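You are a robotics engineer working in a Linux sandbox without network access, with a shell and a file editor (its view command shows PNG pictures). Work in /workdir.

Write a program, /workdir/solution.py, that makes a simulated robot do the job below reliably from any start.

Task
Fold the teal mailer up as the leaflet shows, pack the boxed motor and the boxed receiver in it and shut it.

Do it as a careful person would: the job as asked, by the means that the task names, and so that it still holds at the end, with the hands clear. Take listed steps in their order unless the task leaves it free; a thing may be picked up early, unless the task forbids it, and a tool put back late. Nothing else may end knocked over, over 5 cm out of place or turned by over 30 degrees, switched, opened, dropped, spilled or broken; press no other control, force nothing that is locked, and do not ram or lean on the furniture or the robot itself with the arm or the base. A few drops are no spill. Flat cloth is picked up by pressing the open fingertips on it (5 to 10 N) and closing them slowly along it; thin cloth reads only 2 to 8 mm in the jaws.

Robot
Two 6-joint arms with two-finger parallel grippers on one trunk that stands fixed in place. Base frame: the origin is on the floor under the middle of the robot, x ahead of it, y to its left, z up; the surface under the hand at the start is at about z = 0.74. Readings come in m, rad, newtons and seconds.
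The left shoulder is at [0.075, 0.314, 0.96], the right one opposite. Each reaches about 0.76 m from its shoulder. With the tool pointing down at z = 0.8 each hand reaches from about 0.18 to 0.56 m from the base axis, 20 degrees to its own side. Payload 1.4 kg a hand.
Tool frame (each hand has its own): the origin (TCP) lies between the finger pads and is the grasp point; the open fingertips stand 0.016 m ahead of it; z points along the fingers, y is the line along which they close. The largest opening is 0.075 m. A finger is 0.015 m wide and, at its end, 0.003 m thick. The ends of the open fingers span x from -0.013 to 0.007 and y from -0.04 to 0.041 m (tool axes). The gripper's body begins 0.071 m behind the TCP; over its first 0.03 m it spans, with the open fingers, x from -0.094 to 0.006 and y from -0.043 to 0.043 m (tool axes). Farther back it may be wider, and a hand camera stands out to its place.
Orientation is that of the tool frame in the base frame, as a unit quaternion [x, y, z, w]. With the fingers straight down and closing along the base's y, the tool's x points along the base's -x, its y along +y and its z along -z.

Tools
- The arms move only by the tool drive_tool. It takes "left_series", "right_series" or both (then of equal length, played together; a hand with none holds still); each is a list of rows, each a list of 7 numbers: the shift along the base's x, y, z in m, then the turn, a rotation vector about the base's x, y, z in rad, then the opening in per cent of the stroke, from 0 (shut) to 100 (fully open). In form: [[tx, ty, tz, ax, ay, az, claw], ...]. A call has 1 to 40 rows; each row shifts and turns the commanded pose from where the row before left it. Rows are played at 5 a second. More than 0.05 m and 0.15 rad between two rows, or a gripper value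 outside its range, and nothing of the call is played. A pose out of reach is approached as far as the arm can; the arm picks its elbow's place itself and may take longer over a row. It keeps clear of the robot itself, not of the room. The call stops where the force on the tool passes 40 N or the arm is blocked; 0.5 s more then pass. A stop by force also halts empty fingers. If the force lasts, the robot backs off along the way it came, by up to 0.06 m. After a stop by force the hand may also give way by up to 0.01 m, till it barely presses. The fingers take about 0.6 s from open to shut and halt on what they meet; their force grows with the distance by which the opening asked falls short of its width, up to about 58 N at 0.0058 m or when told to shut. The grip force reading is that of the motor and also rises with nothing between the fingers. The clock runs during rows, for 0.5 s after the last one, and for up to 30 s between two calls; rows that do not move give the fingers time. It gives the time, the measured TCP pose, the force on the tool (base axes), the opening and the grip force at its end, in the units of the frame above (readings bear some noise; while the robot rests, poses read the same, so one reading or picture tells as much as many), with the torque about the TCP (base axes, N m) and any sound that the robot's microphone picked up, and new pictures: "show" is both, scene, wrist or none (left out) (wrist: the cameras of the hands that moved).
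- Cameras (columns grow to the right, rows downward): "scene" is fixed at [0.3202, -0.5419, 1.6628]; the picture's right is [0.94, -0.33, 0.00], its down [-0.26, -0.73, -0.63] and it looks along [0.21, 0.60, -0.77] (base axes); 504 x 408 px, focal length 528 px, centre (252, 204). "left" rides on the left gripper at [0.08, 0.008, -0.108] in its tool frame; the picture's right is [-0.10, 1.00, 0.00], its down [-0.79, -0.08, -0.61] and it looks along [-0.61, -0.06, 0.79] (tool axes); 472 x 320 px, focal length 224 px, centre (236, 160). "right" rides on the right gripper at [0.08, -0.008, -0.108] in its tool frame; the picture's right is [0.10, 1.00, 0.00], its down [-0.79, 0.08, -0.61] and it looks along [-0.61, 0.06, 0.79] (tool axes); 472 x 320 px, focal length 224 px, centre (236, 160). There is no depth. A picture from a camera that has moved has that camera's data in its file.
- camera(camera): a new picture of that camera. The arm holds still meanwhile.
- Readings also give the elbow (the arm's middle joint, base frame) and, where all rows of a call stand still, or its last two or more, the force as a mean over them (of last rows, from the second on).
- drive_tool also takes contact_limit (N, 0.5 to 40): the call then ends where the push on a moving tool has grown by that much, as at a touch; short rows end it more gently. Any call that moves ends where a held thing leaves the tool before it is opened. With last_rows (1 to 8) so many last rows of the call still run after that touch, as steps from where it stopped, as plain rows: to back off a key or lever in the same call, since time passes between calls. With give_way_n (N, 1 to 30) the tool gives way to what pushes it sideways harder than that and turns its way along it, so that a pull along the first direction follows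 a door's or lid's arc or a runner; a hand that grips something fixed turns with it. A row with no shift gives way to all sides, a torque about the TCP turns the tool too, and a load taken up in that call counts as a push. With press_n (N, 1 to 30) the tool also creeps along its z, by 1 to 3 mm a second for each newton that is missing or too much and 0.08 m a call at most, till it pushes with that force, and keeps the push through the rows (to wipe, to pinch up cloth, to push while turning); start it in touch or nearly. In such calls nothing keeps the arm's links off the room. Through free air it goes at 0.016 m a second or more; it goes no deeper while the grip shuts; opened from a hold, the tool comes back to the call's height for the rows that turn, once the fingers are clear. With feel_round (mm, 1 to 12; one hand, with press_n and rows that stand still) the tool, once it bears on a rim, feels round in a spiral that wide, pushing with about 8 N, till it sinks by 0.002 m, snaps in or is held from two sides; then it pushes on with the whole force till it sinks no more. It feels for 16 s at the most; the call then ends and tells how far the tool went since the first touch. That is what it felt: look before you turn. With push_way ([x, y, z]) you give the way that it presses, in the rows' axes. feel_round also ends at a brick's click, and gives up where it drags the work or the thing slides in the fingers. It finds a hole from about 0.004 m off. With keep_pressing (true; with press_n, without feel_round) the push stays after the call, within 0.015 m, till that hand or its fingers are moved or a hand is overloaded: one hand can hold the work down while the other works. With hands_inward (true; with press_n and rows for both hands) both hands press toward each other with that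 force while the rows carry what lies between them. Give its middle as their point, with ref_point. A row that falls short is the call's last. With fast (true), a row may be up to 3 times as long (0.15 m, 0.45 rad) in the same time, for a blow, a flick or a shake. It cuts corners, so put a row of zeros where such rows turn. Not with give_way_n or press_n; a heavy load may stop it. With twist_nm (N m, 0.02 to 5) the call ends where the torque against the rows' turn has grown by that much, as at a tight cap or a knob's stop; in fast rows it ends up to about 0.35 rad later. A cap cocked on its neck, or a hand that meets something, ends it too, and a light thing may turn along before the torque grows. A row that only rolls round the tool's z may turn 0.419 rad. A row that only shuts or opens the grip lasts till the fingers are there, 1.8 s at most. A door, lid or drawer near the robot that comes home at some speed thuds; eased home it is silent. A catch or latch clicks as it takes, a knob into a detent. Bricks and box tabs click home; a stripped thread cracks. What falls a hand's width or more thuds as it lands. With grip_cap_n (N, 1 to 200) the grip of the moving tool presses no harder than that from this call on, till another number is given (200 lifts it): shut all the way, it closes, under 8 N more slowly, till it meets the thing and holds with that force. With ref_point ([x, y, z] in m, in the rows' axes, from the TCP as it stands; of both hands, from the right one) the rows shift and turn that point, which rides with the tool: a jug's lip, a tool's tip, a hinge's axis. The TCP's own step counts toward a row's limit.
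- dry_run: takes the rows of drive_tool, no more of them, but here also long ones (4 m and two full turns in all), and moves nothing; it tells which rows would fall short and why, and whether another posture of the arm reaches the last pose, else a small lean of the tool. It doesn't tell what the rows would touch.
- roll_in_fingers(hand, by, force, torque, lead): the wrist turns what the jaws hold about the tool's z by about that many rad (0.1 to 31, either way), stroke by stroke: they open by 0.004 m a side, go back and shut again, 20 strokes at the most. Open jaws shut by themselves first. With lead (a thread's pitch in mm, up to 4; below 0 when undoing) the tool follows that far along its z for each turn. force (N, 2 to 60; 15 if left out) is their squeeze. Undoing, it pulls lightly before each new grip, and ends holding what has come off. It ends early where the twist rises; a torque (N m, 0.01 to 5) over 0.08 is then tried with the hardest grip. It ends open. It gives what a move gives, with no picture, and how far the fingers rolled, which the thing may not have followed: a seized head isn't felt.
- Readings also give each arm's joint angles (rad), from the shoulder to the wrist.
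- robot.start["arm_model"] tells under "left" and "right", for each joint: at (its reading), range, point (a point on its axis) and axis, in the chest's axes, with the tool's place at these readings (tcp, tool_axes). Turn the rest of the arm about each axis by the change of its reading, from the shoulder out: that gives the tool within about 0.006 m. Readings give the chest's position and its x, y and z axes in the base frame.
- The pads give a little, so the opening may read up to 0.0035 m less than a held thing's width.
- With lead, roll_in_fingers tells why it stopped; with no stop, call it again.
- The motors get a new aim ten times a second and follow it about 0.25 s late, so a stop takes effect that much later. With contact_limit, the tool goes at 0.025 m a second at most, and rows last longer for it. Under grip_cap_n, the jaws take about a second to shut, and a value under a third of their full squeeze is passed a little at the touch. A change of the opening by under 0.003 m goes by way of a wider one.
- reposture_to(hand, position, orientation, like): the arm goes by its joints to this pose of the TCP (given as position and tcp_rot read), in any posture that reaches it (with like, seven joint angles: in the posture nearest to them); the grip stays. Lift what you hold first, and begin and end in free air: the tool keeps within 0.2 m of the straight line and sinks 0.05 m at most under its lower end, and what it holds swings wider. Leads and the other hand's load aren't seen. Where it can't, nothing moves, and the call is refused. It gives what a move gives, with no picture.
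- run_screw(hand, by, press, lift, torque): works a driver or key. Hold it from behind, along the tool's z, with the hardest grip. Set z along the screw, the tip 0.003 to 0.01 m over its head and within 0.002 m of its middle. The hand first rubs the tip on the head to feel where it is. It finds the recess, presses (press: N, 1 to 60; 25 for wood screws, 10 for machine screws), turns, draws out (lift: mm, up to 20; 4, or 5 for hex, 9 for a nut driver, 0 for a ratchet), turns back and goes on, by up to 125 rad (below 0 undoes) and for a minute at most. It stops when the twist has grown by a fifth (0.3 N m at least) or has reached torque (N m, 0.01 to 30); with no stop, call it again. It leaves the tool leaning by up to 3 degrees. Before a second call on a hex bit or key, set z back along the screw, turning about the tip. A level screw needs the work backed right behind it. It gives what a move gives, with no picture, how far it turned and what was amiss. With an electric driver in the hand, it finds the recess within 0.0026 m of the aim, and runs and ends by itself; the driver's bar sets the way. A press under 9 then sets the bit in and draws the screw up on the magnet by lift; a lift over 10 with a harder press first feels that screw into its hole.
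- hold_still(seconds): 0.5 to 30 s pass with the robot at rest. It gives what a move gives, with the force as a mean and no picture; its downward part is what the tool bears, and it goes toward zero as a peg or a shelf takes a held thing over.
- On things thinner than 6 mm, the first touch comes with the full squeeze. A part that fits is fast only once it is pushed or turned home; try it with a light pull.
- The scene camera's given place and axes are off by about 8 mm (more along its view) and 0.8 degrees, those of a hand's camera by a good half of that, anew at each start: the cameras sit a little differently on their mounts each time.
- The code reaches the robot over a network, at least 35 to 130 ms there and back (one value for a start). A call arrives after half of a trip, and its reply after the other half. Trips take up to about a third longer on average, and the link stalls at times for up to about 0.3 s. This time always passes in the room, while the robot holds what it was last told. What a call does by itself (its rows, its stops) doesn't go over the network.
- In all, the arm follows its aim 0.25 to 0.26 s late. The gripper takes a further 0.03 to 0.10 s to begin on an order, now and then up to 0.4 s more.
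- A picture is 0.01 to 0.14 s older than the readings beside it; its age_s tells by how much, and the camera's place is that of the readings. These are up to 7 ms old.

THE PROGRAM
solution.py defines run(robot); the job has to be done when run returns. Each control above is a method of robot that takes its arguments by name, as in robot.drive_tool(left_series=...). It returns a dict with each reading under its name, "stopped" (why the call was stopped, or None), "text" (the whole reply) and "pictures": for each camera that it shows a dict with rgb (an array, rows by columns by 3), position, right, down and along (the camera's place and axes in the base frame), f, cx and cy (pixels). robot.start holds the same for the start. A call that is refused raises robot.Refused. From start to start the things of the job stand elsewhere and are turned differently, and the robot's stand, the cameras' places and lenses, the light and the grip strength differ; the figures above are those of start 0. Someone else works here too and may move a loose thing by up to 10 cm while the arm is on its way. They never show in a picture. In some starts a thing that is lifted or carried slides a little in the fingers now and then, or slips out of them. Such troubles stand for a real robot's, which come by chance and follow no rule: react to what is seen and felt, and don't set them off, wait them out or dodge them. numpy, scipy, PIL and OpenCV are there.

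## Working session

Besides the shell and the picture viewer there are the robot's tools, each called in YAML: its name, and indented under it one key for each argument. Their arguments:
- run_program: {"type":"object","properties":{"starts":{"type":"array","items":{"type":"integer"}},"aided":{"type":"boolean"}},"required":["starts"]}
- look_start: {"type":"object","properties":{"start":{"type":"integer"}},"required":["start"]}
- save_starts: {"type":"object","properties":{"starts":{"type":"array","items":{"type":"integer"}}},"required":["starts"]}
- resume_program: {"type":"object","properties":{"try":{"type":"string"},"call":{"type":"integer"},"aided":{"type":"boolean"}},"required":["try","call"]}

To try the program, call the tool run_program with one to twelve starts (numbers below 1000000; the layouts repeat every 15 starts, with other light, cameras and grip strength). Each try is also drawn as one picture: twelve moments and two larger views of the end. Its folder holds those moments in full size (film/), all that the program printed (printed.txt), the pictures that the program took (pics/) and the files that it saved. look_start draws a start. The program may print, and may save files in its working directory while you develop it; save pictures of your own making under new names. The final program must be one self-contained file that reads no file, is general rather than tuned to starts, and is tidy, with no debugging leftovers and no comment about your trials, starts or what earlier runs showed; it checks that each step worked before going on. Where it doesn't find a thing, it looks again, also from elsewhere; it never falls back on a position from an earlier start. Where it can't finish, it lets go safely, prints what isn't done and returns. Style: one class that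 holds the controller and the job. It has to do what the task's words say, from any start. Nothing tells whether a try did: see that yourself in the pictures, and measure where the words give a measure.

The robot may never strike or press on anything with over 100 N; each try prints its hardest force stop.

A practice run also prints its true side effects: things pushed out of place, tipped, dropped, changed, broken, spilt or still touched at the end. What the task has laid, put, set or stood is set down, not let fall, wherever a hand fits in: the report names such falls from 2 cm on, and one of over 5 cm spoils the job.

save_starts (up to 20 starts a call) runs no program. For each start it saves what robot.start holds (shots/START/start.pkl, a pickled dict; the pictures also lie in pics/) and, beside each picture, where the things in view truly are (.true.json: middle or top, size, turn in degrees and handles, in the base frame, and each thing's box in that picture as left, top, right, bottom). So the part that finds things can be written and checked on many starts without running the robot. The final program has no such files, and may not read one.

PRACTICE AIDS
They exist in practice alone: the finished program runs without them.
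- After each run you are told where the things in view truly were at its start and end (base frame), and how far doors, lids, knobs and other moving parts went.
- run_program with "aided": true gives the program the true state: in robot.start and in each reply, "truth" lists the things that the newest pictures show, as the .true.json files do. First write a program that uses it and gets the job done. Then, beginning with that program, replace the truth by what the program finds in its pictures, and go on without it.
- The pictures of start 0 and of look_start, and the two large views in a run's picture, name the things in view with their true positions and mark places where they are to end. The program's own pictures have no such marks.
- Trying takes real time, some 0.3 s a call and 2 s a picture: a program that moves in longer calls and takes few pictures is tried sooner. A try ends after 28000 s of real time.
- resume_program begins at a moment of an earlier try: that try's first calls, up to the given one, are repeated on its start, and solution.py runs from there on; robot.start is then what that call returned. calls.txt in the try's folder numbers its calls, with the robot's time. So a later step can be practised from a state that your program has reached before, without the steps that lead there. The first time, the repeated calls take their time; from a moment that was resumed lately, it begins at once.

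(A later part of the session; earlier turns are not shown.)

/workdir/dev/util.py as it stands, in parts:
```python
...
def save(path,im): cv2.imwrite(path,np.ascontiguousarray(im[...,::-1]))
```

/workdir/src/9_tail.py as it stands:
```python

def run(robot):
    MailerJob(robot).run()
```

```bash
cd /workdir/src; cat dev.py mk.py; cat ../dev/o.sh; cat ../dev/v.py; ls ../runs | tail -12
```

```text
    # ---- development ----
    calls = 0
    clicked = False
    verbose = False
    truth = {}
    out = None

    def log(self, *a):
        if MailerJob.out is None:
            MailerJob.out = open('log.txt', 'w')
        f = lambda v: np.array2string(v, precision=1, suppress_small=True, max_line_width=200) if isinstance(v, np.ndarray) else (f'{v:.2f}' if isinstance(v, float) else str(v))
        print(self.calls, *map(f, a), file=MailerJob.out, flush=True)

    def keep_truth(self, reply):
        for t in reply.get('truth') or []:
            self.truth[t['name']] = dict(t, call=self.calls)

    def true_angles(self, since):
        out = {}
        for p in PANELS[1:]:
            n = p if isinstance(p, str) else HANDS[p[1]] + ' ' + p[0]
            n = n.replace('wing', 'lid wing').replace('top', 'wall top').replace('outer', 'outer wall').replace('inner', 'inner wall')
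            n = {'front': 'front wall', 'back': 'back wall', 'tuck': 'tuck flap'}.get(n, n)
            t = self.truth.get('teal mailer ' + n)
            if t and t['call'] > since:
                out[p] = t['now']
        return out

    @staticmethod
    def short(p):
        return p if isinstance(p, str) else 'RL'[p[1] < 0] + ''.join(w[0] for w in p[0].split())

    def trace(self, paths):
        M = self.mailer()
        for side in paths if self.verbose or self.reading['stopped'] or 'heard' in self.reading['text'] or 'approached' in self.reading['text'] else ():
            arm = self.arms[side]
            mirror = np.array([side, 1, 1])
            err = (self.true_pose(arm, arm.joints)[:3, 3] - arm.goal[:3, 3]) @ M[:3, :3] * mirror
            ex = [l[:260].replace("out of reach, approached as far as the arm can","OOR") for l in self.reading['text'].split('\n') if not l.startswith(('left_', 'right_', 'left joints', 'right joints', 'time_s', 'chest', 'stops so far'))]
            self.log(' ', arm.name[0], self.tip(side), 'e', err, 'F', self.felt(side) @ M[:3, :3] * mirror, 'w%.0f' % arm.width, *ex, *(['GAP %.0f' % self.gap()] if self.gap() < 35 else []))

    def mark(self, name):
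        import pickle
        d = {k: v for k, v in vars(self).items() if k not in ('robot', 'reading', 'panel_map', 'edge_points', 'edge_normals', 'edge_owners', 'edge_is_cut')}
        pickle.dump(d, open(f'mark_{name}.pkl', 'wb'))
        self.log('MARK', name, 't=%.0f' % self.reading['time_s'])

    def overlay(self, view, state, name):
        im = cv2.resize(np.uint8(255 * (view.rgb / 255) ** .8), None, fx=2, fy=2, interpolation=cv2.INTER_CUBIC)
        if hasattr(view, 'hits') and len(view.hits) == len(view.edges.points):
            for p, h in zip(self.visible_edges(view, state).pixels if 0 else view.edges.pixels, view.hits):
                cv2.circle(im, tuple(np.int32((p * 2 + .5) * 8)), 8, (255, 255, 0) if h else (255, 0, 0), -1, shift=3)
        cv2.drawContours(im, cv2.findContours(cv2.resize(view.hidden, None, fx=2, fy=2), cv2.RETR_LIST, cv2.CHAIN_APPROX_SIMPLE)[0], -1, (120, 120, 255))
        cv2.imwrite(name, im[..., ::-1])

    def save_look(self, views, spread, true):
        import pickle
        vs = [dict(vars(v), rgb=np.uint8(v.rgb), teal=None, tint=None, evidence=None) for v in views]
        pickle.dump((vs, self.state.copy(), spread, true), open(f'look_{self.calls:03d}.pkl', 'wb'))

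    def report(self, views, fit, true):
        d = (fit.state[:2] - self.state[:2])
        a = np.degrees(fit.state[3:]); sd = np.degrees(np.sqrt(np.diag(fit.spread)[3:]))
        txt = ' '.join(f"{self.short(p)}={v:.0f}" + (f"~{s:.0f}" if s > 2.5 else '') + (f"({true[p]:.0f})" if p in true else '') for p, v, s in zip(PANELS[1:], a, sd) if abs(v) > 2.5 or abs(true.get(p, 0)) > 1.5)
        self.log('LOOK', [v.side for v in views], '%.2f/%d' % (fit.share, fit.sought.sum()), fit.state[:2], '%.1f' % wrap(np.degrees(fit.state[2])), 'd', d, txt)
        for v in views:
            self.overlay(v, fit.state, f'v{self.calls:03d}_{HANDS.get(v.side, "scene")[0]}.jpg')

    def log_box(self, name, views, score, place):
        t = self.truth.get('boxed ' + name)
        if place is None:
            return self.log('BOX', name, 'none')
        self.log('BOX', name, [v.side for v in views], '%.2f' % score, place[:2], '%.0f' % np.degrees(place[2]), *([
            'err', place[:2] - np.array(t['centre'][:2]) * 1e3, '%.0f' % wrap(np.degrees(place[2]) - t['yaw'], 90 if name == 'motor' else 180),
            'z', t['foot_top_z'], 'OLD' * (t['call'] < self.calls - 2)] if t else []))

    def peek(self, *sides):
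        since = self.calls
        for side in sides:
            self.calls += 1
            self.keep_truth(self.robot.camera(camera=HANDS.get(side, 'scene')))
        t = self.truth.get('teal mailer', {})
        return ' '.join([str(t.get('centre')), str(t.get('yaw'))] + [f'{self.short(p)}={a:.1f}' for p, a in self.true_angles(since).items() if abs(a) > .45])

    _clouds = {}

    def cloud(self, w):
        from scipy.spatial import ConvexHull
        w = int(round(w / 5) * 5)
        if w not in self._clouds:
            P = []
            for piece in self.hand_shape(w):
                for t in piece[ConvexHull(piece).simplices].astype(float):
                    n = int(max(np.linalg.norm(t[0] - t[1]), np.linalg.norm(t[0] - t[2]), np.linalg.norm(t[1] - t[2])) / 9) + 1
                    P += [t[0] + (t[1] - t[0]) * i / n + (t[2] - t[0]) * j / n for i in range(n + 1) for j in range(n + 1 - i)]
            P = np.array(P)
            self._clouds[w] = P[np.unique(np.round(P / 8), axis=0, return_index=True)[1]]
        return self._clouds[w]

    def body(self, arm, joints):
        pose, p, ax = self.chain(arm, joints)
        links = np.vstack([np.linspace(a, b, 14) for a, b in [(p[2], p[3]), (p[3], p[4]), (p[4], p[5]), (p[4] - 30 * ax[4], p[4] + 30 * ax[4])]])
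        return carry(pose, self.cloud(arm.width)), links

    def gap(self, joints=None):
        from scipy.spatial import cKDTree
        if joints is None:
            shift = lambda arm: self.true_pose(arm, arm.joints) @ np.linalg.inv(self.chain(arm, arm.joints)[0])
            a, b = [[carry(shift(arm), q) for q in self.body(arm, arm.joints)] for arm in self.arms.values()]
        else:
            a, b = [self.body(arm, q) for arm, q in zip(self.arms.values(), joints)]
        return min(cKDTree(a[i]).query(b[k], distance_upper_bound=160)[0].min() - 36 * (i + k) for i in (0, 1) for k in (0, 1))

#!/usr/bin/env python3
"""mk.py final | mk.py [exp.py] [RUN mark]"""
import sys,glob,base64,zlib,os,pickle
os.chdir('/workdir/src');a=sys.argv[1:]
parts=sorted(glob.glob('[0-8]*_*.py'));body=''.join(open(p).read() for p in parts)
if a==['final']:
    s=''.join(l for l in (body+open('9_tail.py').read()).splitlines(True) if not l.rstrip().endswith('#D'))
else:
    s=body+open('dev.py').read()
    if a and a[0].endswith('.py'): s+='\n'+open('x/lib.py').read()+open('x/'+a.pop(0)).read()
    else: s+='\ndef exp(job): job.run()\n'
    if a:
        d=glob.glob(f'/workdir/runs/{a[0]}*')[0];raw=open(f'{d}/mark_{a[1]}.pkl','rb').read()
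        s+=f'''
def run(robot):
    import pickle,zlib,base64
    job=MailerJob.__new__(MailerJob);vars(job).update(pickle.loads(zlib.decompress(base64.b64decode({base64.b64encode(zlib.compress(raw))!r}))))
    job.robot,job.reading=robot,robot.start;job.build_blank()
    for arm in job.arms.values(): job.read_arm(arm)
    exp(job)
'''
        print('resume',d[9:],pickle.loads(raw)['calls'])
    else: s+='\ndef run(robot):\n    exp(MailerJob(robot))\n'
compile(s,'solution.py','exec')
open(os.environ.get('OUT','/workdir/solution.py'),'w').write(s)
#!/bin/bash
# overview of a multi-start run: o.sh RUN [grep pattern] [tail lines]
for d in /workdir/runs/$1*; do echo "== $(basename $d)"; sed 's/  */ /g; s/\[ /[/g; s/ \]/]/g' $d/log.txt | grep -E "${2:-.}" | tail -${3:-400} | cut -c1-${W:-190}; done
#!/usr/bin/env python3
# v.py RUN scale cols glob[:crop]...  (looks in the run folder and its pics)
import sys,glob
from PIL import Image,ImageDraw
d=sorted(glob.glob('/workdir/runs/'+sys.argv[1]+'*'))[0];sc=float(sys.argv[2]);c=int(sys.argv[3]);ims=[]
for n in sys.argv[4:]:
    n,*crop=n.split(':')
    for f in sorted(glob.glob(f'{d}/{n}*.jpg')) or sorted(glob.glob(f'{d}/pics/{n}*.png')) or sorted(glob.glob(f'{d}/{n}*.png')):
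        im=Image.open(f).convert('RGB');k=2 if f.endswith('jpg') else 1
        if crop: im=im.crop([int(v)*k for v in crop[0].split(',')])
        s=sc*472/im.width;im=im.resize((int(im.width*s),int(im.height*s)),Image.LANCZOS)
        ImageDraw.Draw(im).text((3,3),f.split('/')[-1][:-4],fill=(255,0,255));ims.append(im)
W=max(i.width for i in ims);rows=[ims[i:i+c] for i in range(0,len(ims),c)]
M=Image.new('RGB',(W*c,sum(max(i.height for i in r) for r in rows)));y=0
for r in rows:
    for k,i in enumerate(r): M.paste(i,(k*W,y))
    y+=max(i.height for i in r)
M.save('/workdir/pics/a.png')
090_start11
091_start11
092_start11
093_start11
094_start11
095_start11
096_start15
096_start19
096_start20
096_start23
096_start24
096_start28
```

```bash
cd /workdir; W=220 dev/o.sh 096_start15; ls runs/096_start15 | head -100 | tr '\n' ' '
```

```text
== 096_start15
4 found [442. 84.] 294.00
6 sight 1 0.99 299.00 [3.6 1.9 -3.3] [-2.2 12.4 -7.4]
7 sight -1 0.94 250.00 [-11.8 10. 6.2] [-9.8 -27.4 22.5]
7 solved [0. 0.1 0.1] 0.12 [444.5 75.8] 293.47
9 sight 1 1.00 210.00 [0.1 2.1 -0.1] [-0. 0.4 1.1]
10 sight -1 0.93 235.00 [-3. -0. 0.] [2. -3.8 0.8]
10 solved [0.2 0.3 0.3] 0.16 [447. 74.9] 293.91
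12 sight 1 0.99 219.00 [0.1 2.2 1.5] [4.3 -0.3 2.2]
13 sight -1 0.96 268.00 [0.6 1.3 0.9] [-6.9 -4.3 2.8]
15 sight 1 1.00 237.00 [0.1 1.7 -0.7] [-2.7 1.6 8.]
16 sight -1 0.94 255.00 [-2. 1.5 1.2] [5.5 0.2 4.1]
18 sight 1 0.99 265.00 [-0.7 2.2 1.4] [-1. -0.4 4.1]
19 sight -1 0.98 226.00 [-2. 0.4 0.5] [-0.1 1.9 -1.]
19 tips 1 [300.4 129.5 173.9 120.]
19 tips -1 [297.4 124.5 179.4 133.5]
19 solved [0.7 1.2 1.6] 0.42 [445.5 77.2] 294.22
20 scene [7.5 -14.1 -13.1] [-0.1 1.9 -14.4]
20 MARK cal1 t=18
28 target (405, 0) room [300.8 200. 116.]
28 BOX motor [0, 1, -1] 0.99 [511.9 263.7] 47 err [2.9 -4.3] 0 z [0.74, 0.76] 
28 BOX receiver [0, 1, -1] 0.75 [380. 508.8] 88 err [-246. 651.8] 71 z [0.74, 0.756] 
32 BOX receiver [0, 1, -1] 0.75 [380. 508.8] 88 err [-246. 651.8] 71 z [0.74, 0.756] 
36 BOX receiver [0, 1, -1] 0.96 [616.4 -148.4] 16 err [-9.6 -5.4] -1 z [0.74, 0.756] 
38 BOX motor [-1] 1.00 [512.9 263.3] 46 err [3.9 -4.7] -1 z [0.74, 0.76] 
38 park motor {'side': -1, 'quarter': 3, 'skew': -10, 'width': 46, 'cost': np.float64(2.899732960881834)} [512.9 263.3 0.8] [500. 290. 6.]
40 BOX motor [-1] 1.00 [513. 260.3] 45 err [4. -7.7] -2 z [0.74, 0.76] 
51 BOX motor [-1] 1.00 [499.6 295.4] 73 err [4.6 -2.6] -3 z [0.74, 0.76] 
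53 BOX receiver [1] 0.88 [622.4 -147.9] 18 err [-3.6 -4.9] 1 z [0.74, 0.756] 
53 MARK cleared t=74
60 LOOK [1, -1] 0.99/472 [413.5 9.9] -81.8 d [8.5 9.9] 
67 LOOK [1, -1] 0.99/469 [407.2 1.7] -86.1 d [2.2 1.7] 
74 LOOK [1, -1] 0.99/474 [406.7 0.8] -86.9 d [1.7 0.8] 
81 LOOK [1, -1] 0.99/476 [406.5 0.9] -87.2 d [1.5 0.9] 
83 sight 1 0.96 224.00 [-0. -1.6 1.6] [2. -2. -5.5]
84 sight -1 0.94 194.00 [0.1 -2.3 -2.3] [2.4 0.8 3.8]
84 solved [0.9 1.6 1.9] 0.50 [406.5 1.4] 272.95
86 sight 1 0.98 211.00 [-4.4 -6.7 1.9] [4. 0.1 4.3]
87 sight -1 0.98 205.00 [-1.7 -0.1 -0.7] [1.5 -2.1 1.8]
87 solved [1. 1.6 2.4] 0.53 [406.5 1.6] 272.80
89 sight 1 0.99 162.00 [0.1 -0.9 -0.5] [-2.1 -0.5 -1.3]
90 sight -1 0.98 160.00 [0.9 0.3 -1.4] [9.8 -8.8 -8.]
92 sight 1 1.00 166.00 [-1. -1.2 0.6] [-4.2 1.3 -0.2]
93 sight -1 1.00 158.00 [-0.9 0.8 -0.4] [9.9 2.1 6.]
95 sight 1 0.99 172.00 [0.3 -0.9 0.8] [2.7 2.1 -0.5]
96 sight -1 0.98 178.00 [0.2 0.8 -0.7] [0.7 -2.3 0.8]
98 sight 1 0.99 223.00 [-1.9 0.4 1.1] [-4. -2.9 -1.3]
99 sight -1 0.99 230.00 [-1.3 -0.7 -0.8] [4.9 -2.9 -1.5]
101 sight 1 0.99 196.00 [-0.2 1.9 1.6] [2.5 -4.4 -0.]
102 sight -1 0.98 201.00 [-0.9 -2.2 0.1] [-2.4 -1.6 -1.1]
102 solved [1.4 2.2 2.8] 0.67 [404.3 3.7] 272.98
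103 scene [6.7 -14.6 -13.9] [0.5 3.5 -15.7]
103 MARK s1 t=142
107 LOOK [1] 0.97/127 [404. 4.3] -86.8 d [-0.3 0.6] 
111 [0.408, 0.005, 0.741] -87.0 Rbe=34.3
114 LOOK [1] 0.98/143 [404.6 4.4] -86.9 d [0.5 0.1] Rbe=12(12)
123 LOOK [1] 0.98/157 [405.7 4.5] -86.9 d [1.1 0.1] back=15(15) Rbe=23(21)
127 poked [0.408, 0.005, 0.741] -87.0 back=98.8 lid=25.0 tuck=0.6 Rbe=20.8
133 LOOK [1, -1] 0.92/401 [405.1 3.6] -86.9 d [-0.6 -0.9] back=49(49) lid=9(9) Rbe=22
133 MARK back t=213
138 tipped [0.423, 0.006, 0.774] -87.0 back=45.6 lid=7.5 tuck=0.6 Rbe=20.6
141 pinched 2.60 [0.423, 0.006, 0.773] -87.0 front=0.8 back=45.2 Rbe=20.6
143 down [0.41, 0.006, 0.742] -87.0 front=59.3 back=45.2 Rbe=20.6
145 most [0.409, 0.006, 0.741] -87.0 front=110.9 back=45.2 lid=7.5 Rbe=20.6
148 LOOK [1, -1] 0.87/310 [406.1 5.5] -87.1 d [1.1 1.9] front=55(56) back=47 lid=10(8) Rbe=23(21)
158 LOOK [1, -1] 0.89/374 [407.2 3.7] -86.8 d [1.1 -1.9] front=78(78) back=45(45) lid=8(8) Rbe=23
158 MARK s2 t=281
166 front ear [0.411, 0.004, 0.742] -86.0 front=89.0 back=44.8 Rfe=157.9 Rbe=20.5
170 LOOK [1] 0.81/228 [408.4 3.1] -86.7 d [1.2 -0.6] front=90(89) back=45(45) lid=8 Rfe=102~3(95) Rbe=23(20)
174 back ear [0.411, 0.004, 0.741] -86.0 front=89.2 back=29.1 lid=7.4 Rfe=95.1 Rbe=144.7 Lo=0.6
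178 LOOK [1] 0.86/189 [409.3 3.4] -86.5 d [0.9 0.3] front=90(89) back=38(38) lid=8 Rfe=102~3(95) Rbe=90(86)
180 eased [0.411, 0.004, 0.741] -86.0 front=81.8 back=38.0 Rfe=95.1 Rbe=86.3 Lo=0.6
182 opened [0.411, 0.004, 0.741] -86.0 front=78.4 back=38.1 Rfe=95.1 Rbe=86.2 Lo=0.6
184 out [0.411, 0.004, 0.741] -86.0 front=78.4 back=38.1 Rfe=95.1 Rbe=86.2 Lo=0.6
192 front ear [0.414, 0.004, 0.742] -87.0 front=89.0 back=40.5 Rfe=95.1 Rbe=86.2 Lfe=152.2
196 LOOK [-1] 0.74/260 [409.4 2.2] -87.3 d [0.2 -1.2] front=90(89) back=39(40) lid=8 Rfe=102~3(95) Rbe=90(86) Lfe=88~8(92)
200 back ear [0.414, 0.003, 0.741] -87.0 front=88.8 back=29.9 lid=7.1 tuck=0.5 Rbe=86.1 Ro=0.8 Lfe=91.6 Lbe=143.2
204 LOOK [-1] 0.91/176 [409.8 1.6] -87.4 d [0.4 -0.6] front=90(89) back=38(39) lid=9(7) Rfe=102~3 Rbe=90(86) Lfe=88~8(92) Lbe=58~6(85)
206 eased [0.413, 0.003, 0.742] -87.0 front=80.7 back=39.0 lid=7.1 Rbe=86.1 Ro=0.7 Lfe=91.5 Lbe=85.4
208 opened [0.413, 0.003, 0.741] -87.0 front=77.8 back=39.0 lid=7.1 Rbe=86.1 Ro=0.7 Lfe=91.5 Lbe=85.4
210 out [0.413, 0.003, 0.741] -87.0 front=77.8 back=39.0 lid=7.1 Rbe=86.1 Ro=0.7 Lfe=91.5 Lbe=85.4
213 LOOK [1, -1] 0.65/552 [409.7 1.] -87.1 d [-0.1 -0.5] front=90 back=38 lid=9 Rfe=102~3(95) Rbe=89(86) Lfe=89~6(92) Lbe=58~6(85)
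213 FAILED fold_all_ears an ear is not in 
calls.txt film film.png log.txt look_060.pkl look_067.pkl look_074.pkl look_081.pkl look_107.pkl look_114.pkl look_123.pkl look_133.pkl look_148.pkl look_158.pkl look_170.pkl look_178.pkl look_196.pkl look_204.pkl look_213.pkl mark_back.pkl mark_cal1.pkl mark_cleared.pkl mark_s1.pkl mark_s2.pkl pics printed.txt room.png solution.py v060_l.jpg v060_r.jpg v067_l.jpg v067_r.jpg v074_l.jpg v074_r.jpg v081_l.jpg v081_r.jpg v107_r.jpg v114_r.jpg v123_r.jpg v133_l.jpg v133_r.jpg v148_l.jpg v148_r.jpg v158_l.jpg v158_r.jpg v170_r.jpg v178_r.jpg v196_l.jpg v204_l.jpg v213_l.jpg v213_r.jpg 
```

```bash
cd /workdir; for s in 19 20 23 24 28; do W=200 dev/o.sh 096_start$s '^[0-9]+ (LOOK|solved|FAILED|MARK|found|target|park|r |l )'; done
```

```text
== 096_start19
4 found [490. -104.] 324.00
7 solved [0.1 0.2 0.2] 0.25 [483.3 -89.5] 326.76
10 solved [0.5 0.6 0.6] 0.31 [486.2 -85.1] 327.85
19 solved [0.6 1.6 2.4] 0.49 [485.3 -92.8] 327.40
20 MARK cal1 t=20
28 target (405, 0) room [285. 56. 210.]
30 park motor {'side': -1, 'quarter': 2, 'skew': -20, 'width': 46, 'cost': np.float64(3.7450347584572325)} [437.7 206.9 1.3] [600. 250. 2.9]
34 park motor {'side': -1, 'quarter': 2, 'skew': -20, 'width': 46, 'cost': np.float64(3.7560833770708433)} [438.7 207.6 1.3] [600. 250. 2.9]
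38 park motor {'side': -1, 'quarter': 2, 'skew': -20, 'width': 46, 'cost': np.float64(3.7571245220906646)} [438.7 207.9 1.3] [600. 250. 2.9]
42 park motor {'side': -1, 'quarter': 2, 'skew': -20, 'width': 46, 'cost': np.float64(3.7652346016344307)} [438.8 207.4 1.3] [600. 250. 2.9]
46 park motor {'side': -1, 'quarter': 2, 'skew': -20, 'width': 46, 'cost': np.float64(2.8315214069285686)} [439.1 207.8 2.9] [600. 250. 2.9]
61 MARK cleared t=102
68 LOOK [1, -1] 0.99/485 [448.5 -49.2] -48.0 d [43.5 -49.2] 
75 LOOK [1, -1] 0.98/496 [438.1 -36.] -57.8 d [33.1 -36.] 
82 LOOK [1, -1] 0.98/493 [429.3 -26.1] -65.1 d [24.3 -26.1] 
89 LOOK [1, -1] 0.99/487 [423.8 -21.8] -69.5 d [18.8 -21.8] 
96 LOOK [1, -1] 0.99/478 [418.7 -17.2] -73.8 d [13.7 -17.2] 
103 LOOK [1, -1] 0.99/477 [416.6 -15.3] -75.7 d [11.6 -15.3] 
110 LOOK [1, -1] 0.99/478 [414.4 -13.1] -77.8 d [9.4 -13.1] 
117 LOOK [1, -1] 0.99/473 [413.1 -12.5] -78.8 d [8.1 -12.5] 
124 LOOK [1, -1] 0.98/468 [412.6 -11.6] -79.5 d [7.6 -11.6] 
131 LOOK [1, -1] 0.99/473 [411.9 -11.] -80.4 d [6.9 -11.] 
131 FAILED lay_out the blank does not follow the fingertips 
== 096_start20
4 found [382. 40.] 282.00
7 solved [0.1 0.1 0.1] 0.20 [397. 46.4] 281.13
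10 solved [0.3 0.4 0.4] 0.24 [398.9 43.5] 280.32
18 solved [1.5 3.9 7.7] 0.95 [404.3 50.5] 281.19
19 MARK cal1 t=18
27 target (405, 0) room [273.6 127.8 64.9]
39 park receiver {'side': 1, 'quarter': 2, 'skew': -10, 'width': 36, 'cost': np.float64(2.7430518471458663)} [305.5 -154.5 1.6] [530. -290. 0.3]
52 MARK cleared t=73
59 LOOK [1, -1] 0.99/455 [407.8 9.2] -82.8 d [2.8 9.2] 
66 LOOK [1, -1] 0.99/450 [404.7 5.8] -85.7 d [-0.3 5.8] 
73 LOOK [1, -1] 0.98/454 [403.9 5.9] -86.2 d [-1.1 5.9] 
80 LOOK [1, -1] 0.98/453 [404. 4.2] -86.8 d [-1. 4.2] 
87 LOOK [1, -1] 0.98/458 [404.2 4.] -87.0 d [-0.8 4.] 
94 LOOK [1, -1] 0.98/459 [402.9 3.4] -87.4 d [-2.1 3.4] 
97 solved [1.5 4.3 7.1] 0.97 [402.7 3.1] 272.65
100 solved [1.4 4.5 7.2] 0.97 [404.3 4.7] 272.76
101 r [117.1 -93.2 48.2] e [2.1 -1.1 -1.8] F [-0.3 -1.1 1.7] w75 left hand OOR: row 16 (row 16: the arm would meet the other arm; short by 0.003 m and 0.07 rad) GAP 13
101 l [127.2 -76.9 46.9] e [2.4 3.6 -3.1] F [-2.1 -11. 21.9] w75 left hand OOR: row 16 (row 16: the arm would meet the other arm; short by 0.003 m and 0.07 rad) GAP 13
101 FAILED lay_out an arm was stopped on its way 
== 096_start23
4 found [390. 24.] 6.00
7 solved [0.1 0.1 0.1] 0.20 [389.3 43.4] 9.32
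10 solved [0.5 0.5 0.5] 0.26 [384. 48.5] 10.18
18 solved [0.9 2.1 2.3] 0.40 [392.3 48.3] 9.68
19 MARK cal1 t=18
27 target (395, 0) room [200. 123.8 93.]
31 park receiver {'side': 1, 'quarter': 2, 'skew': -10, 'width': 36, 'cost': np.float64(2.1587559350631924)} [406.8 -220. 0.5] [490. -290. 0.3]
44 MARK cleared t=56
51 LOOK [1, -1] 0.99/427 [401.9 -22.2] -17.7 d [16.6 6.5] 
58 LOOK [1, -1] 0.99/431 [403.1 -30.7] -26.3 d [27.1 -21.2] 
65 LOOK [1, -1] 0.98/441 [403.7 -35.] -33.0 d [28.7 -32.2] 
72 LOOK [1, -1] 0.99/465 [403.6 -36.5] -38.5 d [28.6 -36.5] 
79 LOOK [1, -1] 1.00/478 [402.2 -35.9] -43.3 d [27.2 -35.9] 
86 LOOK [1, -1] 0.99/483 [403.3 -34.5] -48.6 d [28.3 -34.5] 
93 LOOK [1, -1] 0.99/502 [402.1 -32.4] -54.2 d [27.1 -32.4] 
100 LOOK [1, -1] 0.98/500 [398.1 -28.9] -59.5 d [23.1 -28.9] 
107 LOOK [1, -1] 0.99/492 [394.5 -24.2] -64.7 d [19.5 -24.2] 
114 LOOK [1, -1] 0.99/479 [394.7 -22.1] -67.0 d [-0.3 -22.1] 
114 FAILED lay_out the blank does not follow the fingertips 
== 096_start24
4 found [466. -128.] 222.00
7 solved [0.1 0.1 0.1] 0.15 [470.1 -133.8] 220.18
10 solved [0.5 0.5 0.6] 0.25 [471.6 -133.2] 221.08
19 solved [0.9 1.8 1.9] 0.45 [471.7 -129.7] 221.33
20 MARK cal1 t=18
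28 target (405, 0) room [335. 100. 210.]
38 park motor {'side': -1, 'quarter': 3, 'skew': -20, 'width': 46, 'cost': np.float64(2.739788606881731)} [511.3 184.1 1.3] [510. 290. 2.9]
53 MARK cleared t=68
53 FAILED lay_out the left hand cannot reach its place ('UNREACH', 'left', array([-77., -7., 51.]), array([0.58, 1.41, 0.27, 1.06, 1.35, 0.49]), 1)
== 096_start28
4 found [474. -4.] 102.00
7 solved [0.1 0.1 0.1] 0.22 [472.7 -20.] 103.76
10 solved [0.7 0.9 0.9] 0.35 [470.4 -27.8] 102.42
19 solved [0.8 1.8 2.] 0.41 [470.7 -22.] 102.14
20 MARK cal1 t=18
28 target (370, 0) room [175. 100. 75.]
42 park motor {'side': -1, 'quarter': 3, 'skew': -10, 'width': 46, 'cost': np.float64(2.9100994665110673)} [317.3 182. 1.3] [470. 290. 2.9]
57 park receiver {'side': 1, 'quarter': 1, 'skew': -10, 'width': 54, 'cost': np.float64(3.0587609531164475)} [388.8 -219.5 1.9] [470. -290. 0.3]
70 MARK cleared t=99
77 LOOK [1, -1] 0.97/504 [448.8 4.4] 103.4 d [9.8 -5.] 
84 LOOK [1, -1] 0.95/508 [451. 30.] 121.4 d [43.2 -13.1] 
91 LOOK [1, -1] 0.95/482 [447.8 40.2] 133.1 d [54.1 -4.8] 
98 LOOK [1, -1] 0.94/472 [446.6 43.1] 137.6 d [61.9 -0.7] 
105 LOOK [1, -1] 0.94/458 [441. 45.4] 143.8 d [59.7 2.5] 
112 LOOK [1, -1] 0.95/461 [433.9 49.8] 152.7 d [57.2 8.6] 
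119 LOOK [1, -1] 0.13/454 [395.1 -28.1] -89.5 d [24.5 -65.9] front=12(0) Ro=-59(0)
126 LOOK [1, -1] 0.17/452 [416.7 -16.8] -74.6 d [66.7 -16.8] Ro=-11(0)
133 LOOK [1, -1] 0.17/469 [424.6 -12.8] -75.2 d [54.6 -12.8] Ro=-10(0)
136 solved [0.8 1.8 2.] 0.41 [370. 0.] 270.00
139 solved [0.8 1.8 2.] 0.41 [370. 0.] 270.00
154 solved [0.8 1.8 2.] 0.41 [370. 0.] 270.00
154 FAILED lay_out the hand cameras did not find the blank 
```

```bash
cd /workdir; W=170 dev/o.sh 096_start19 'BOX' ; W=120 dev/o.sh 096_start20 'sight|tips|solved|scene' | head -32; dev/v.py 096_start15 1.3 2 v204_l v213_l v213_r v170_r
```

```text
== 096_start19
28 BOX motor [0, 1, -1] 0.99 [437.1 208.5] 78 err [-7.9 0.5] 1 z [0.74, 0.76] 
28 BOX receiver [0, 1, -1] 0.98 [496.6 -451.1] 92 err [-3.4 3.9] 2 z [0.74, 0.756] 
30 BOX motor [-1] 0.83 [437.7 206.9] 77 err [-7.3 -1.1] 0 z [0.74, 0.76] 
32 BOX motor [-1] 0.42 [435.4 204.8] -11 err [-9.6 -3.2] 2 z [0.74, 0.76] 
34 BOX motor [-1] 0.86 [438.7 207.6] 77 err [-6.3 -0.4] -0 z [0.74, 0.76] 
36 BOX motor [-1] 0.40 [435.2 205.5] 80 err [-9.8 -2.5] 3 z [0.74, 0.76] 
38 BOX motor [-1] 0.83 [438.7 207.9] 77 err [-6.3 -0.1] -0 z [0.74, 0.76] 
40 BOX motor [-1] 0.38 [435.5 205.5] 80 err [-9.5 -2.5] 3 z [0.74, 0.76] 
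42 BOX motor [-1] 0.83 [438.8 207.4] 76 err [-6.2 -0.6] -1 z [0.74, 0.76] 
44 BOX motor [-1] 0.38 [435.3 205.3] 80 err [-9.7 -2.7] 3 z [0.74, 0.76] 
46 BOX motor [-1] 0.83 [439.1 207.8] 167 err [-5.9 -0.2] 0 z [0.74, 0.76] 
48 BOX motor [-1] 0.76 [435.5 207.] 76 err [-9.5 -1.] -1 z [0.74, 0.76] 
59 BOX motor [-1] 1.00 [600.9 248.5] 78 err [-7.1 0.5] 2 z [0.74, 0.76] 
61 BOX receiver [1] 0.95 [495.1 -454.6] 92 err [-4.9 0.4] 2 z [0.74, 0.756] 
== 096_start20
6 sight 1 1.00 298.00 [-3.3 -22.6 3.6] [49.7 -9. 49.2]
7 sight -1 0.98 250.00 [-28.1 21.4 4.8] [-18.7 -67. 45.6]
7 solved [0.1 0.1 0.1] 0.20 [397. 46.4] 281.13
9 sight 1 0.99 238.00 [-0.3 1. 0.5] [-1.1 -3.9 2.5]
10 sight -1 0.99 274.00 [0.8 -1.5 -0.7] [-3.1 -0.3 2.4]
10 solved [0.3 0.4 0.4] 0.24 [398.9 43.5] 280.32
12 sight 1 0.98 250.00 [0.1 -0.8 1.7] [6.4 -3.1 -1.7]
13 sight -1 0.98 288.00 [-0.7 -0.8 2.7] [-1.2 -2.7 -3.1]
15 sight 1 0.99 236.00 [-1.1 0.6 -0.7] [-1.4 7.6 6.]
17 sight 1 0.99 285.00 [-1.5 0.6 0.7] [0.9 0.7 7.]
18 sight -1 0.96 244.00 [-1.2 1.2 0.7] [-1.1 -0.8 4.1]
18 tips 1 [295. 134.5 159.9 114.5]
18 tips -1 [301.6 123.5 176.8 135.]
18 solved [1.5 3.9 7.7] 0.95 [404.3 50.5] 281.19
19 scene [6.7 21.4 -9.6] [-1.7 -11.7 9.1]
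96 sight 1 0.91 264.00 [-2.6 0.2 3.] [1.7 -7.9 -5.3]
97 sight -1 0.97 229.00 [-0.6 0.2 -2.5] [0.8 0.6 3.2]
97 solved [1.5 4.3 7.1] 0.97 [402.7 3.1] 272.65
99 sight 1 0.97 221.00 [0.4 1.1 -1.2] [3.9 -0.6 -3.]
100 sight -1 0.96 224.00 [-0.7 3.1 0.2] [2. -5.8 -1.2]
100 solved [1.4 4.5 7.2] 0.97 [404.3 4.7] 272.76
```

View /workdir/pics/a.png

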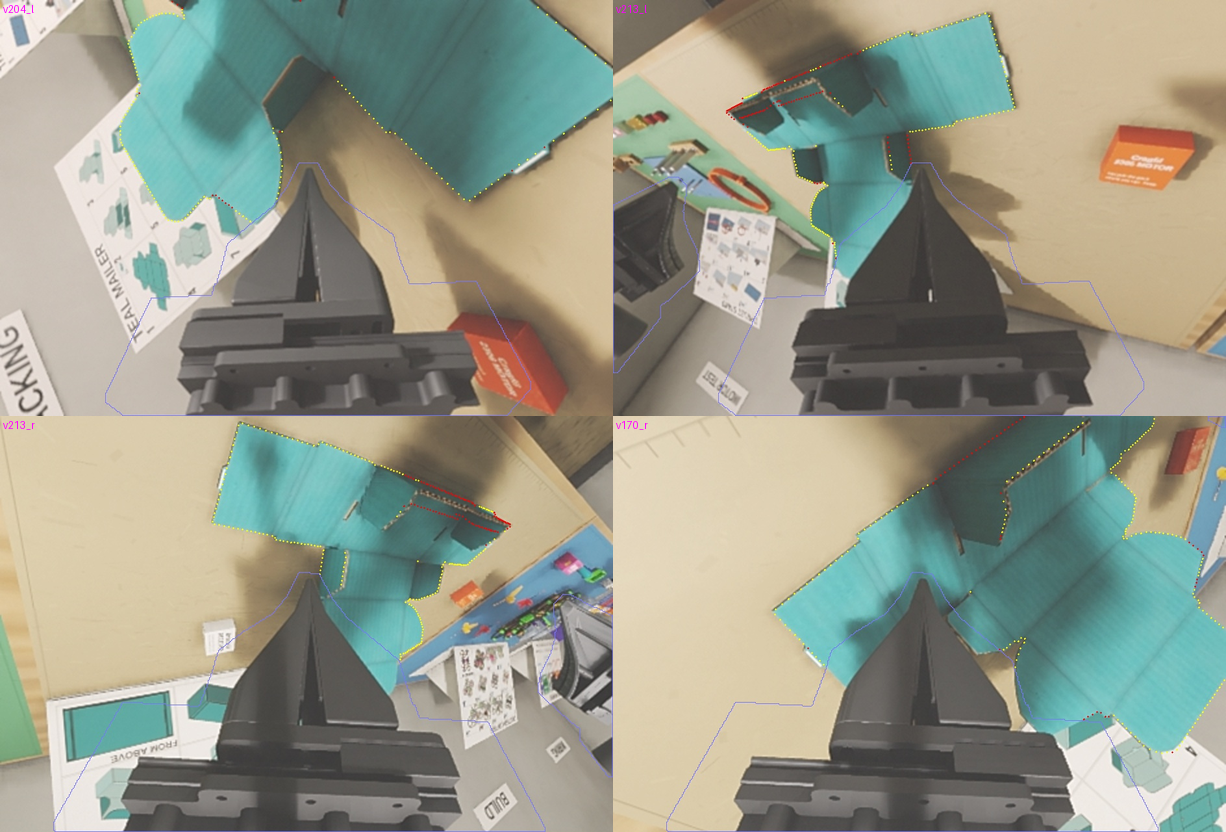

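```bash
cd /workdir; ls runs/096_start19/pics | head -30 | tr '\n' ' '; python3 - <<'E'
from PIL import Image
import glob
a=sorted(glob.glob('/workdir/runs/096_start19/pics/*left.png'))
b=sorted(glob.glob('/workdir/runs/096_start20/pics/*right.png'))
print([x[-12:] for x in a[:12]],[x[-13:] for x in b[:8]])
ims=[Image.open(f).convert('RGB') for f in a[9:11]]+[Image.open(f).convert('RGB').crop((118,60,354,220)).resize((472,320)) for f in b[2:7]]
M=Image.new('RGB',(472*3,320*3))
for i,im in enumerate(ims): M.paste(im,(472*(i%3),320*(i//3)))
M.save('/workdir/pics/a.png')
E
```

```text
000_left.json 000_left.png 000_right.json 000_right.png 000_scene.json 000_scene.png 002_scene.json 002_scene.png 003_right.json 003_right.png 004_left.json 004_left.png 006_right.json 006_right.png 007_left.json 007_left.png 010_right.json 010_right.png 011_left.json 011_left.png 013_right.json 013_right.png 014_left.json 014_left.png 017_right.json 017_right.png 018_left.json 018_left.png 020_right.json 020_right.png ['000_left.png', '004_left.png', '007_left.png', '011_left.png', '014_left.png', '018_left.png', '021_left.png', '026_left.png', '030_left.png', '033_left.png', '036_left.png', '038_left.png'] ['000_right.png', '003_right.png', '006_right.png', '010_right.png', '013_right.png', '017_right.png', '019_right.png', '024_right.png']
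```

View /workdir/pics/a.png

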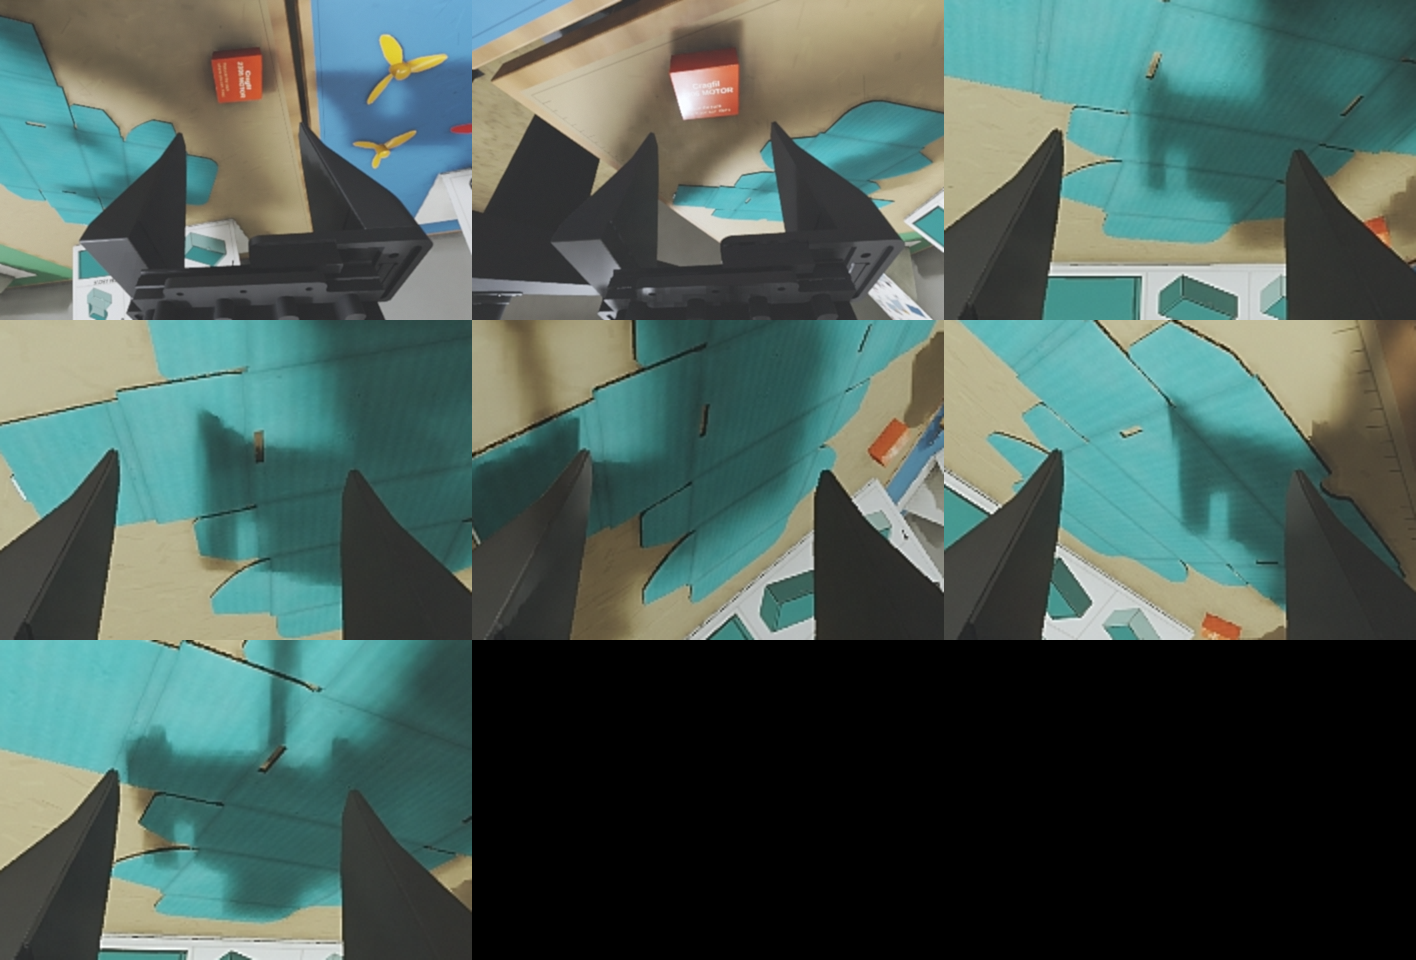

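```bash
cd /workdir
cat dev/lk.py; cat > dev/ft.py <<'E'
import glob,cv2,numpy as np,json
from PIL import Image
def old(views,guesses,mode):
    colours=np.array([v[...,::2]-v[...,1:2] for v in views])
    n=np.sort(np.linalg.norm(colours,axis=3),axis=0)
    colourful={'med':np.median(n,0),'max':n[-1],'top2':n[-2:].mean(0),'top3':n[-3:].mean(0)}[mode]
    found=[]
    for guess in guesses:
        corner=np.int32(guess)-(30,30)
        patch=cv2.resize(colourful[corner[1]:,corner[0]:][:70,:60],None,fx=4,fy=4)
        grey=np.uint8(patch<(np.percentile(patch,3)+np.percentile(patch,60))/2)
        _,labels,stats,_=cv2.connectedComponentsWithStats(cv2.morphologyEx(grey,cv2.MORPH_OPEN,np.ones((3,3))))
        rows,columns=np.nonzero(labels==1+np.argmax(stats[1:,cv2.CC_STAT_AREA]))
        found.append(corner+np.array([columns[rows<rows.min()+8].mean()+.5,rows.min()])/4-.5)
    return np.round(found,1).ravel()
tiles=[]
for d in sorted(glob.glob('runs/096_*')):
    for h,g in (('right',[(298,131),(174,121)]),('left',[(298,121),(174,131)])):
        fs=[f for f in sorted(glob.glob(f'{d}/pics/*_{h}.png')) if 4<int(f.split('/')[-1][:3])<22][:5]
        vs=[np.float32(Image.open(f).convert('RGB')) for f in fs]
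        print(d[-2:],h[0],len(vs),*[f'{m} {old(vs,g,m)}' for m in ('med','max','top3')])
E
python3 dev/ft.py
```

```text
#!/usr/bin/env python3
"""evaluate truth-free look on saved looks: lk.py [glob]"""
import sys,os,glob,pickle,time,numpy as np,runpy
from types import SimpleNamespace
os.environ['OUT']='/tmp/lk_sol.py';os.system('/workdir/src/mk.py >/dev/null')
G=runpy.run_path('/tmp/lk_sol.py');MJ=G['MailerJob'];P=G['PANELS']
j=MJ.__new__(MJ);j.build_blank();MJ.log=lambda s,*a:None
def load(f):
    vs,state,spread,true=pickle.load(open(f,'rb'));views=[]
    for v in vs:
        v=SimpleNamespace(**v);v.rgb=v.rgb.astype(np.float32)
        if hasattr(MJ,'tint_view'): MJ.tint_view(v)
        else:
            red,green,blue=np.moveaxis(v.rgb,2,0)
            v.teal=(np.clip(((green-red)/(green+red+10)-.06)/.14,0,1)*np.clip((.14-np.abs((blue-green)/(blue+green+10)+.01))/.04,0,1));v.tint=green-red
        views.append(v)
    return views,state,spread,true
if __name__=='__main__':
  for f in sorted(sum((glob.glob(f'/workdir/runs/{g}.pkl') for g in sys.argv[1:]),[])):
    views,state,spread,true=load(f);t=time.time()
    fit=j.locate(views,state,spread) if hasattr(j,'locate') else j.fit(views,state,spread)
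    t=time.time()-t;a=np.degrees(fit.state[2:]);p=np.degrees(state[2:]);sd=np.degrees(np.sqrt(np.diag(fit.spread)[2:]))
    bad=[f'{j.short(k)} {p[P.index(k)]:.0f}>{a[P.index(k)]:.0f}~{sd[P.index(k)]:.0f}({v:.0f}){fit.found[P.index(k)]:.0f}/{fit.sought[P.index(k)]:.0f}' for k,v in true.items() if abs(a[P.index(k)]-v)>4]
    if bad or fit.share<.7 or os.environ.get('A'): print(f[14:17],f[-7:-4],len(views),'%.2f/%d'%(fit.share,fit.sought.sum()),(fit.state[:2]-state[:2]).round(),'%.1fs'%t,*bad)
15 r 5 med [300.4 129.5 173.9 119.8] max [300.4 130.  174.  119.8] top3 [300.4 130.  173.9 119.8]
15 l 5 med [297.4 124.5 179.4 133.5] max [297.7 125.  179.6 134. ] top3 [297.7 124.8 179.5 133.8]
19 r 5 med [291.4 136.2 163.5 126.2] max [307.5 122.8 163.5 126.2] top3 [292.  136.2 163.4 126.2]
19 l 5 med [302.3 121.  179.  132.2] max [302.3 121.5 179.1 132.8] top3 [302.2 121.5 179.1 132.5]
20 r 5 med [295.  134.5 159.3 113.5] max [295.8 134.8 173.6 124.2] top3 [295.4 134.8 173.3 124.5]
20 l 4 med [301.6 123.2 176.8 135. ] max [306.9 122.5 177.3 134.5] top3 [301.6 123.  177.  134.8]
23 r 5 med [293.7 142.2 170.3 132. ] max [293.8 142.5 170.2 131.5] top3 [293.8 142.5 170.2 131.8]
23 l 4 med [298.4 129.8 171.4 141.8] max [298.4 130.2 171.4 141.8] top3 [298.4 130.  171.4 141.8]
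24 r 5 med [302.8 136.5 174.2 126.5] max [302.7 136.2 174.1 126.2] top3 [302.7 136.5 174.2 126.2]
24 l 5 med [293.7 125.5 169.2 136. ] max [293.9 126.  169.6 136.2] top3 [293.7 126.  169.7 136. ]
28 r 5 med [292.4 139.  168.8 129.8] max [273.3 132.8 169.  129.5] top3 [292.3 138.2 168.9 129.8]
28 l 5 med [303.7 130.5 184.9 141. ] max [303.7 130.8 184.8 140.8] top3 [303.6 130.8 184.9 141. ]
```

```bash
cd /workdir; ls runs/*/look_* | cut -d/ -f2 | uniq -c | tr '\n' ' '; time dev/lk.py '096_start15/look_[12]*' '094*/look_*' '08[367]*/look_*'
```

```text
      2 016_start3      13 017_start3       2 020_start3       3 021_start3       2 022_start3       6 023_start3       2 024_start3       2 025_start3       4 026_start3       2 027_start3       2 028_start3       3 029_start3       1 031_start3       2 037_start3       2 038_start3       3 039_start3       2 041_start3       3 043_start3       2 045_start3       2 046_start3       3 048_start3       4 051_start11       4 051_start3       2 052_start3       2 053_start3       2 054_start3       6 055_start3       4 056_start3       5 057_start3       1 058_start3       1 059_start3       1 060_start3       1 061_start3       2 062_start3       2 063_start11       5 064_start11       7 065_start11       2 066_start11       3 067_start11       6 068_start11       1 070_start11       7 071_start11       3 072_start11       1 073_start11       3 074_start11       1 075_start11       1 076_start11       5 077_start11       7 079_start11       3 080_start11       3 081_start11      10 082_start11      11 083_start11       7 084_start11       2 085_start11       5 086_start11      10 087_start11       9 088_start11       1 089_start11       3 090_start11       4 091_start11      11 092_start11      13 094_start11       1 095_start11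      15 096_start15      10 096_start19       6 096_start20      10 096_start23       9 096_start28 083 131 1 0.90/190 [-1.  0.] 0.9s Rfe 96>96~3(91)0/0
083 154 1 0.84/198 [-1. -0.] 0.9s Lfe 97>97~3(92)0/0
083 173 2 0.60/329 [-1.  1.] 3.7s front 90>90~1(80)15/77
083 190 2 0.67/326 [ 3. -0.] 1.7s
083 205 1 0.89/256 [ 7. -2.] 1.0s Lbe 86>86~4(81)4/4 Lo 41>41~1(25)0/0
083 243 2 0.21/222 [161. -85.] 21.5s front 79>50~6(79)0/0 back 91>35~2(80)0/0 lid -18>-58~5(-16)0/0 Ro 89>66~4(89)0/14 Lbe 81>81~2(86)3/27 Lo 29>29~1(33)2/28
086 206 1 0.90/260 [ 2. -4.] 0.2s Lfe 92>92~1(84)0/0
086 224 1 0.83/81 [ 1. -2.] 1.2s Rbe 85>85~1(89)0/0
086 269 1 0.77/133 [4. 3.] 1.1s Lbe 79>79~1(85)0/0 Lo 89>89~8(52)0/0 Lt 82>82~4(50)0/6 Li 97>97~4(65)0/0
087 263 1 0.96/121 [3. 2.] 0.8s Lfe 84>84~1(89)1/2 Lbe 79>79~1(89)0/0
087 355 2 0.00/0 [251.  39.] 12.5s
094 421 2 0.77/287 [-1. -3.] 7.6s lid 103>95~1(103)100/113 Rt 85>96~3(85)5/6
096 170 1 0.81/228 [ 1. -1.] 1.2s Rfe 88>102~3(95)7/10
096 178 1 0.86/189 [1. 0.] 0.9s Rfe 102>102~3(95)0/0
096 196 1 0.74/260 [ 0. -1.] 1.2s Rfe 102>102~3(95)0/0
096 204 1 0.91/176 [ 0. -1.] 2.0s Lbe 88>58~6(85)0/0
096 213 2 0.65/552 [-0. -1.] 3.4s Rfe 102>102~3(95)2/5 Lbe 58>58~6(85)9/18
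real	1m39.533s
user	1m38.396s
sys	0m0.238s
```

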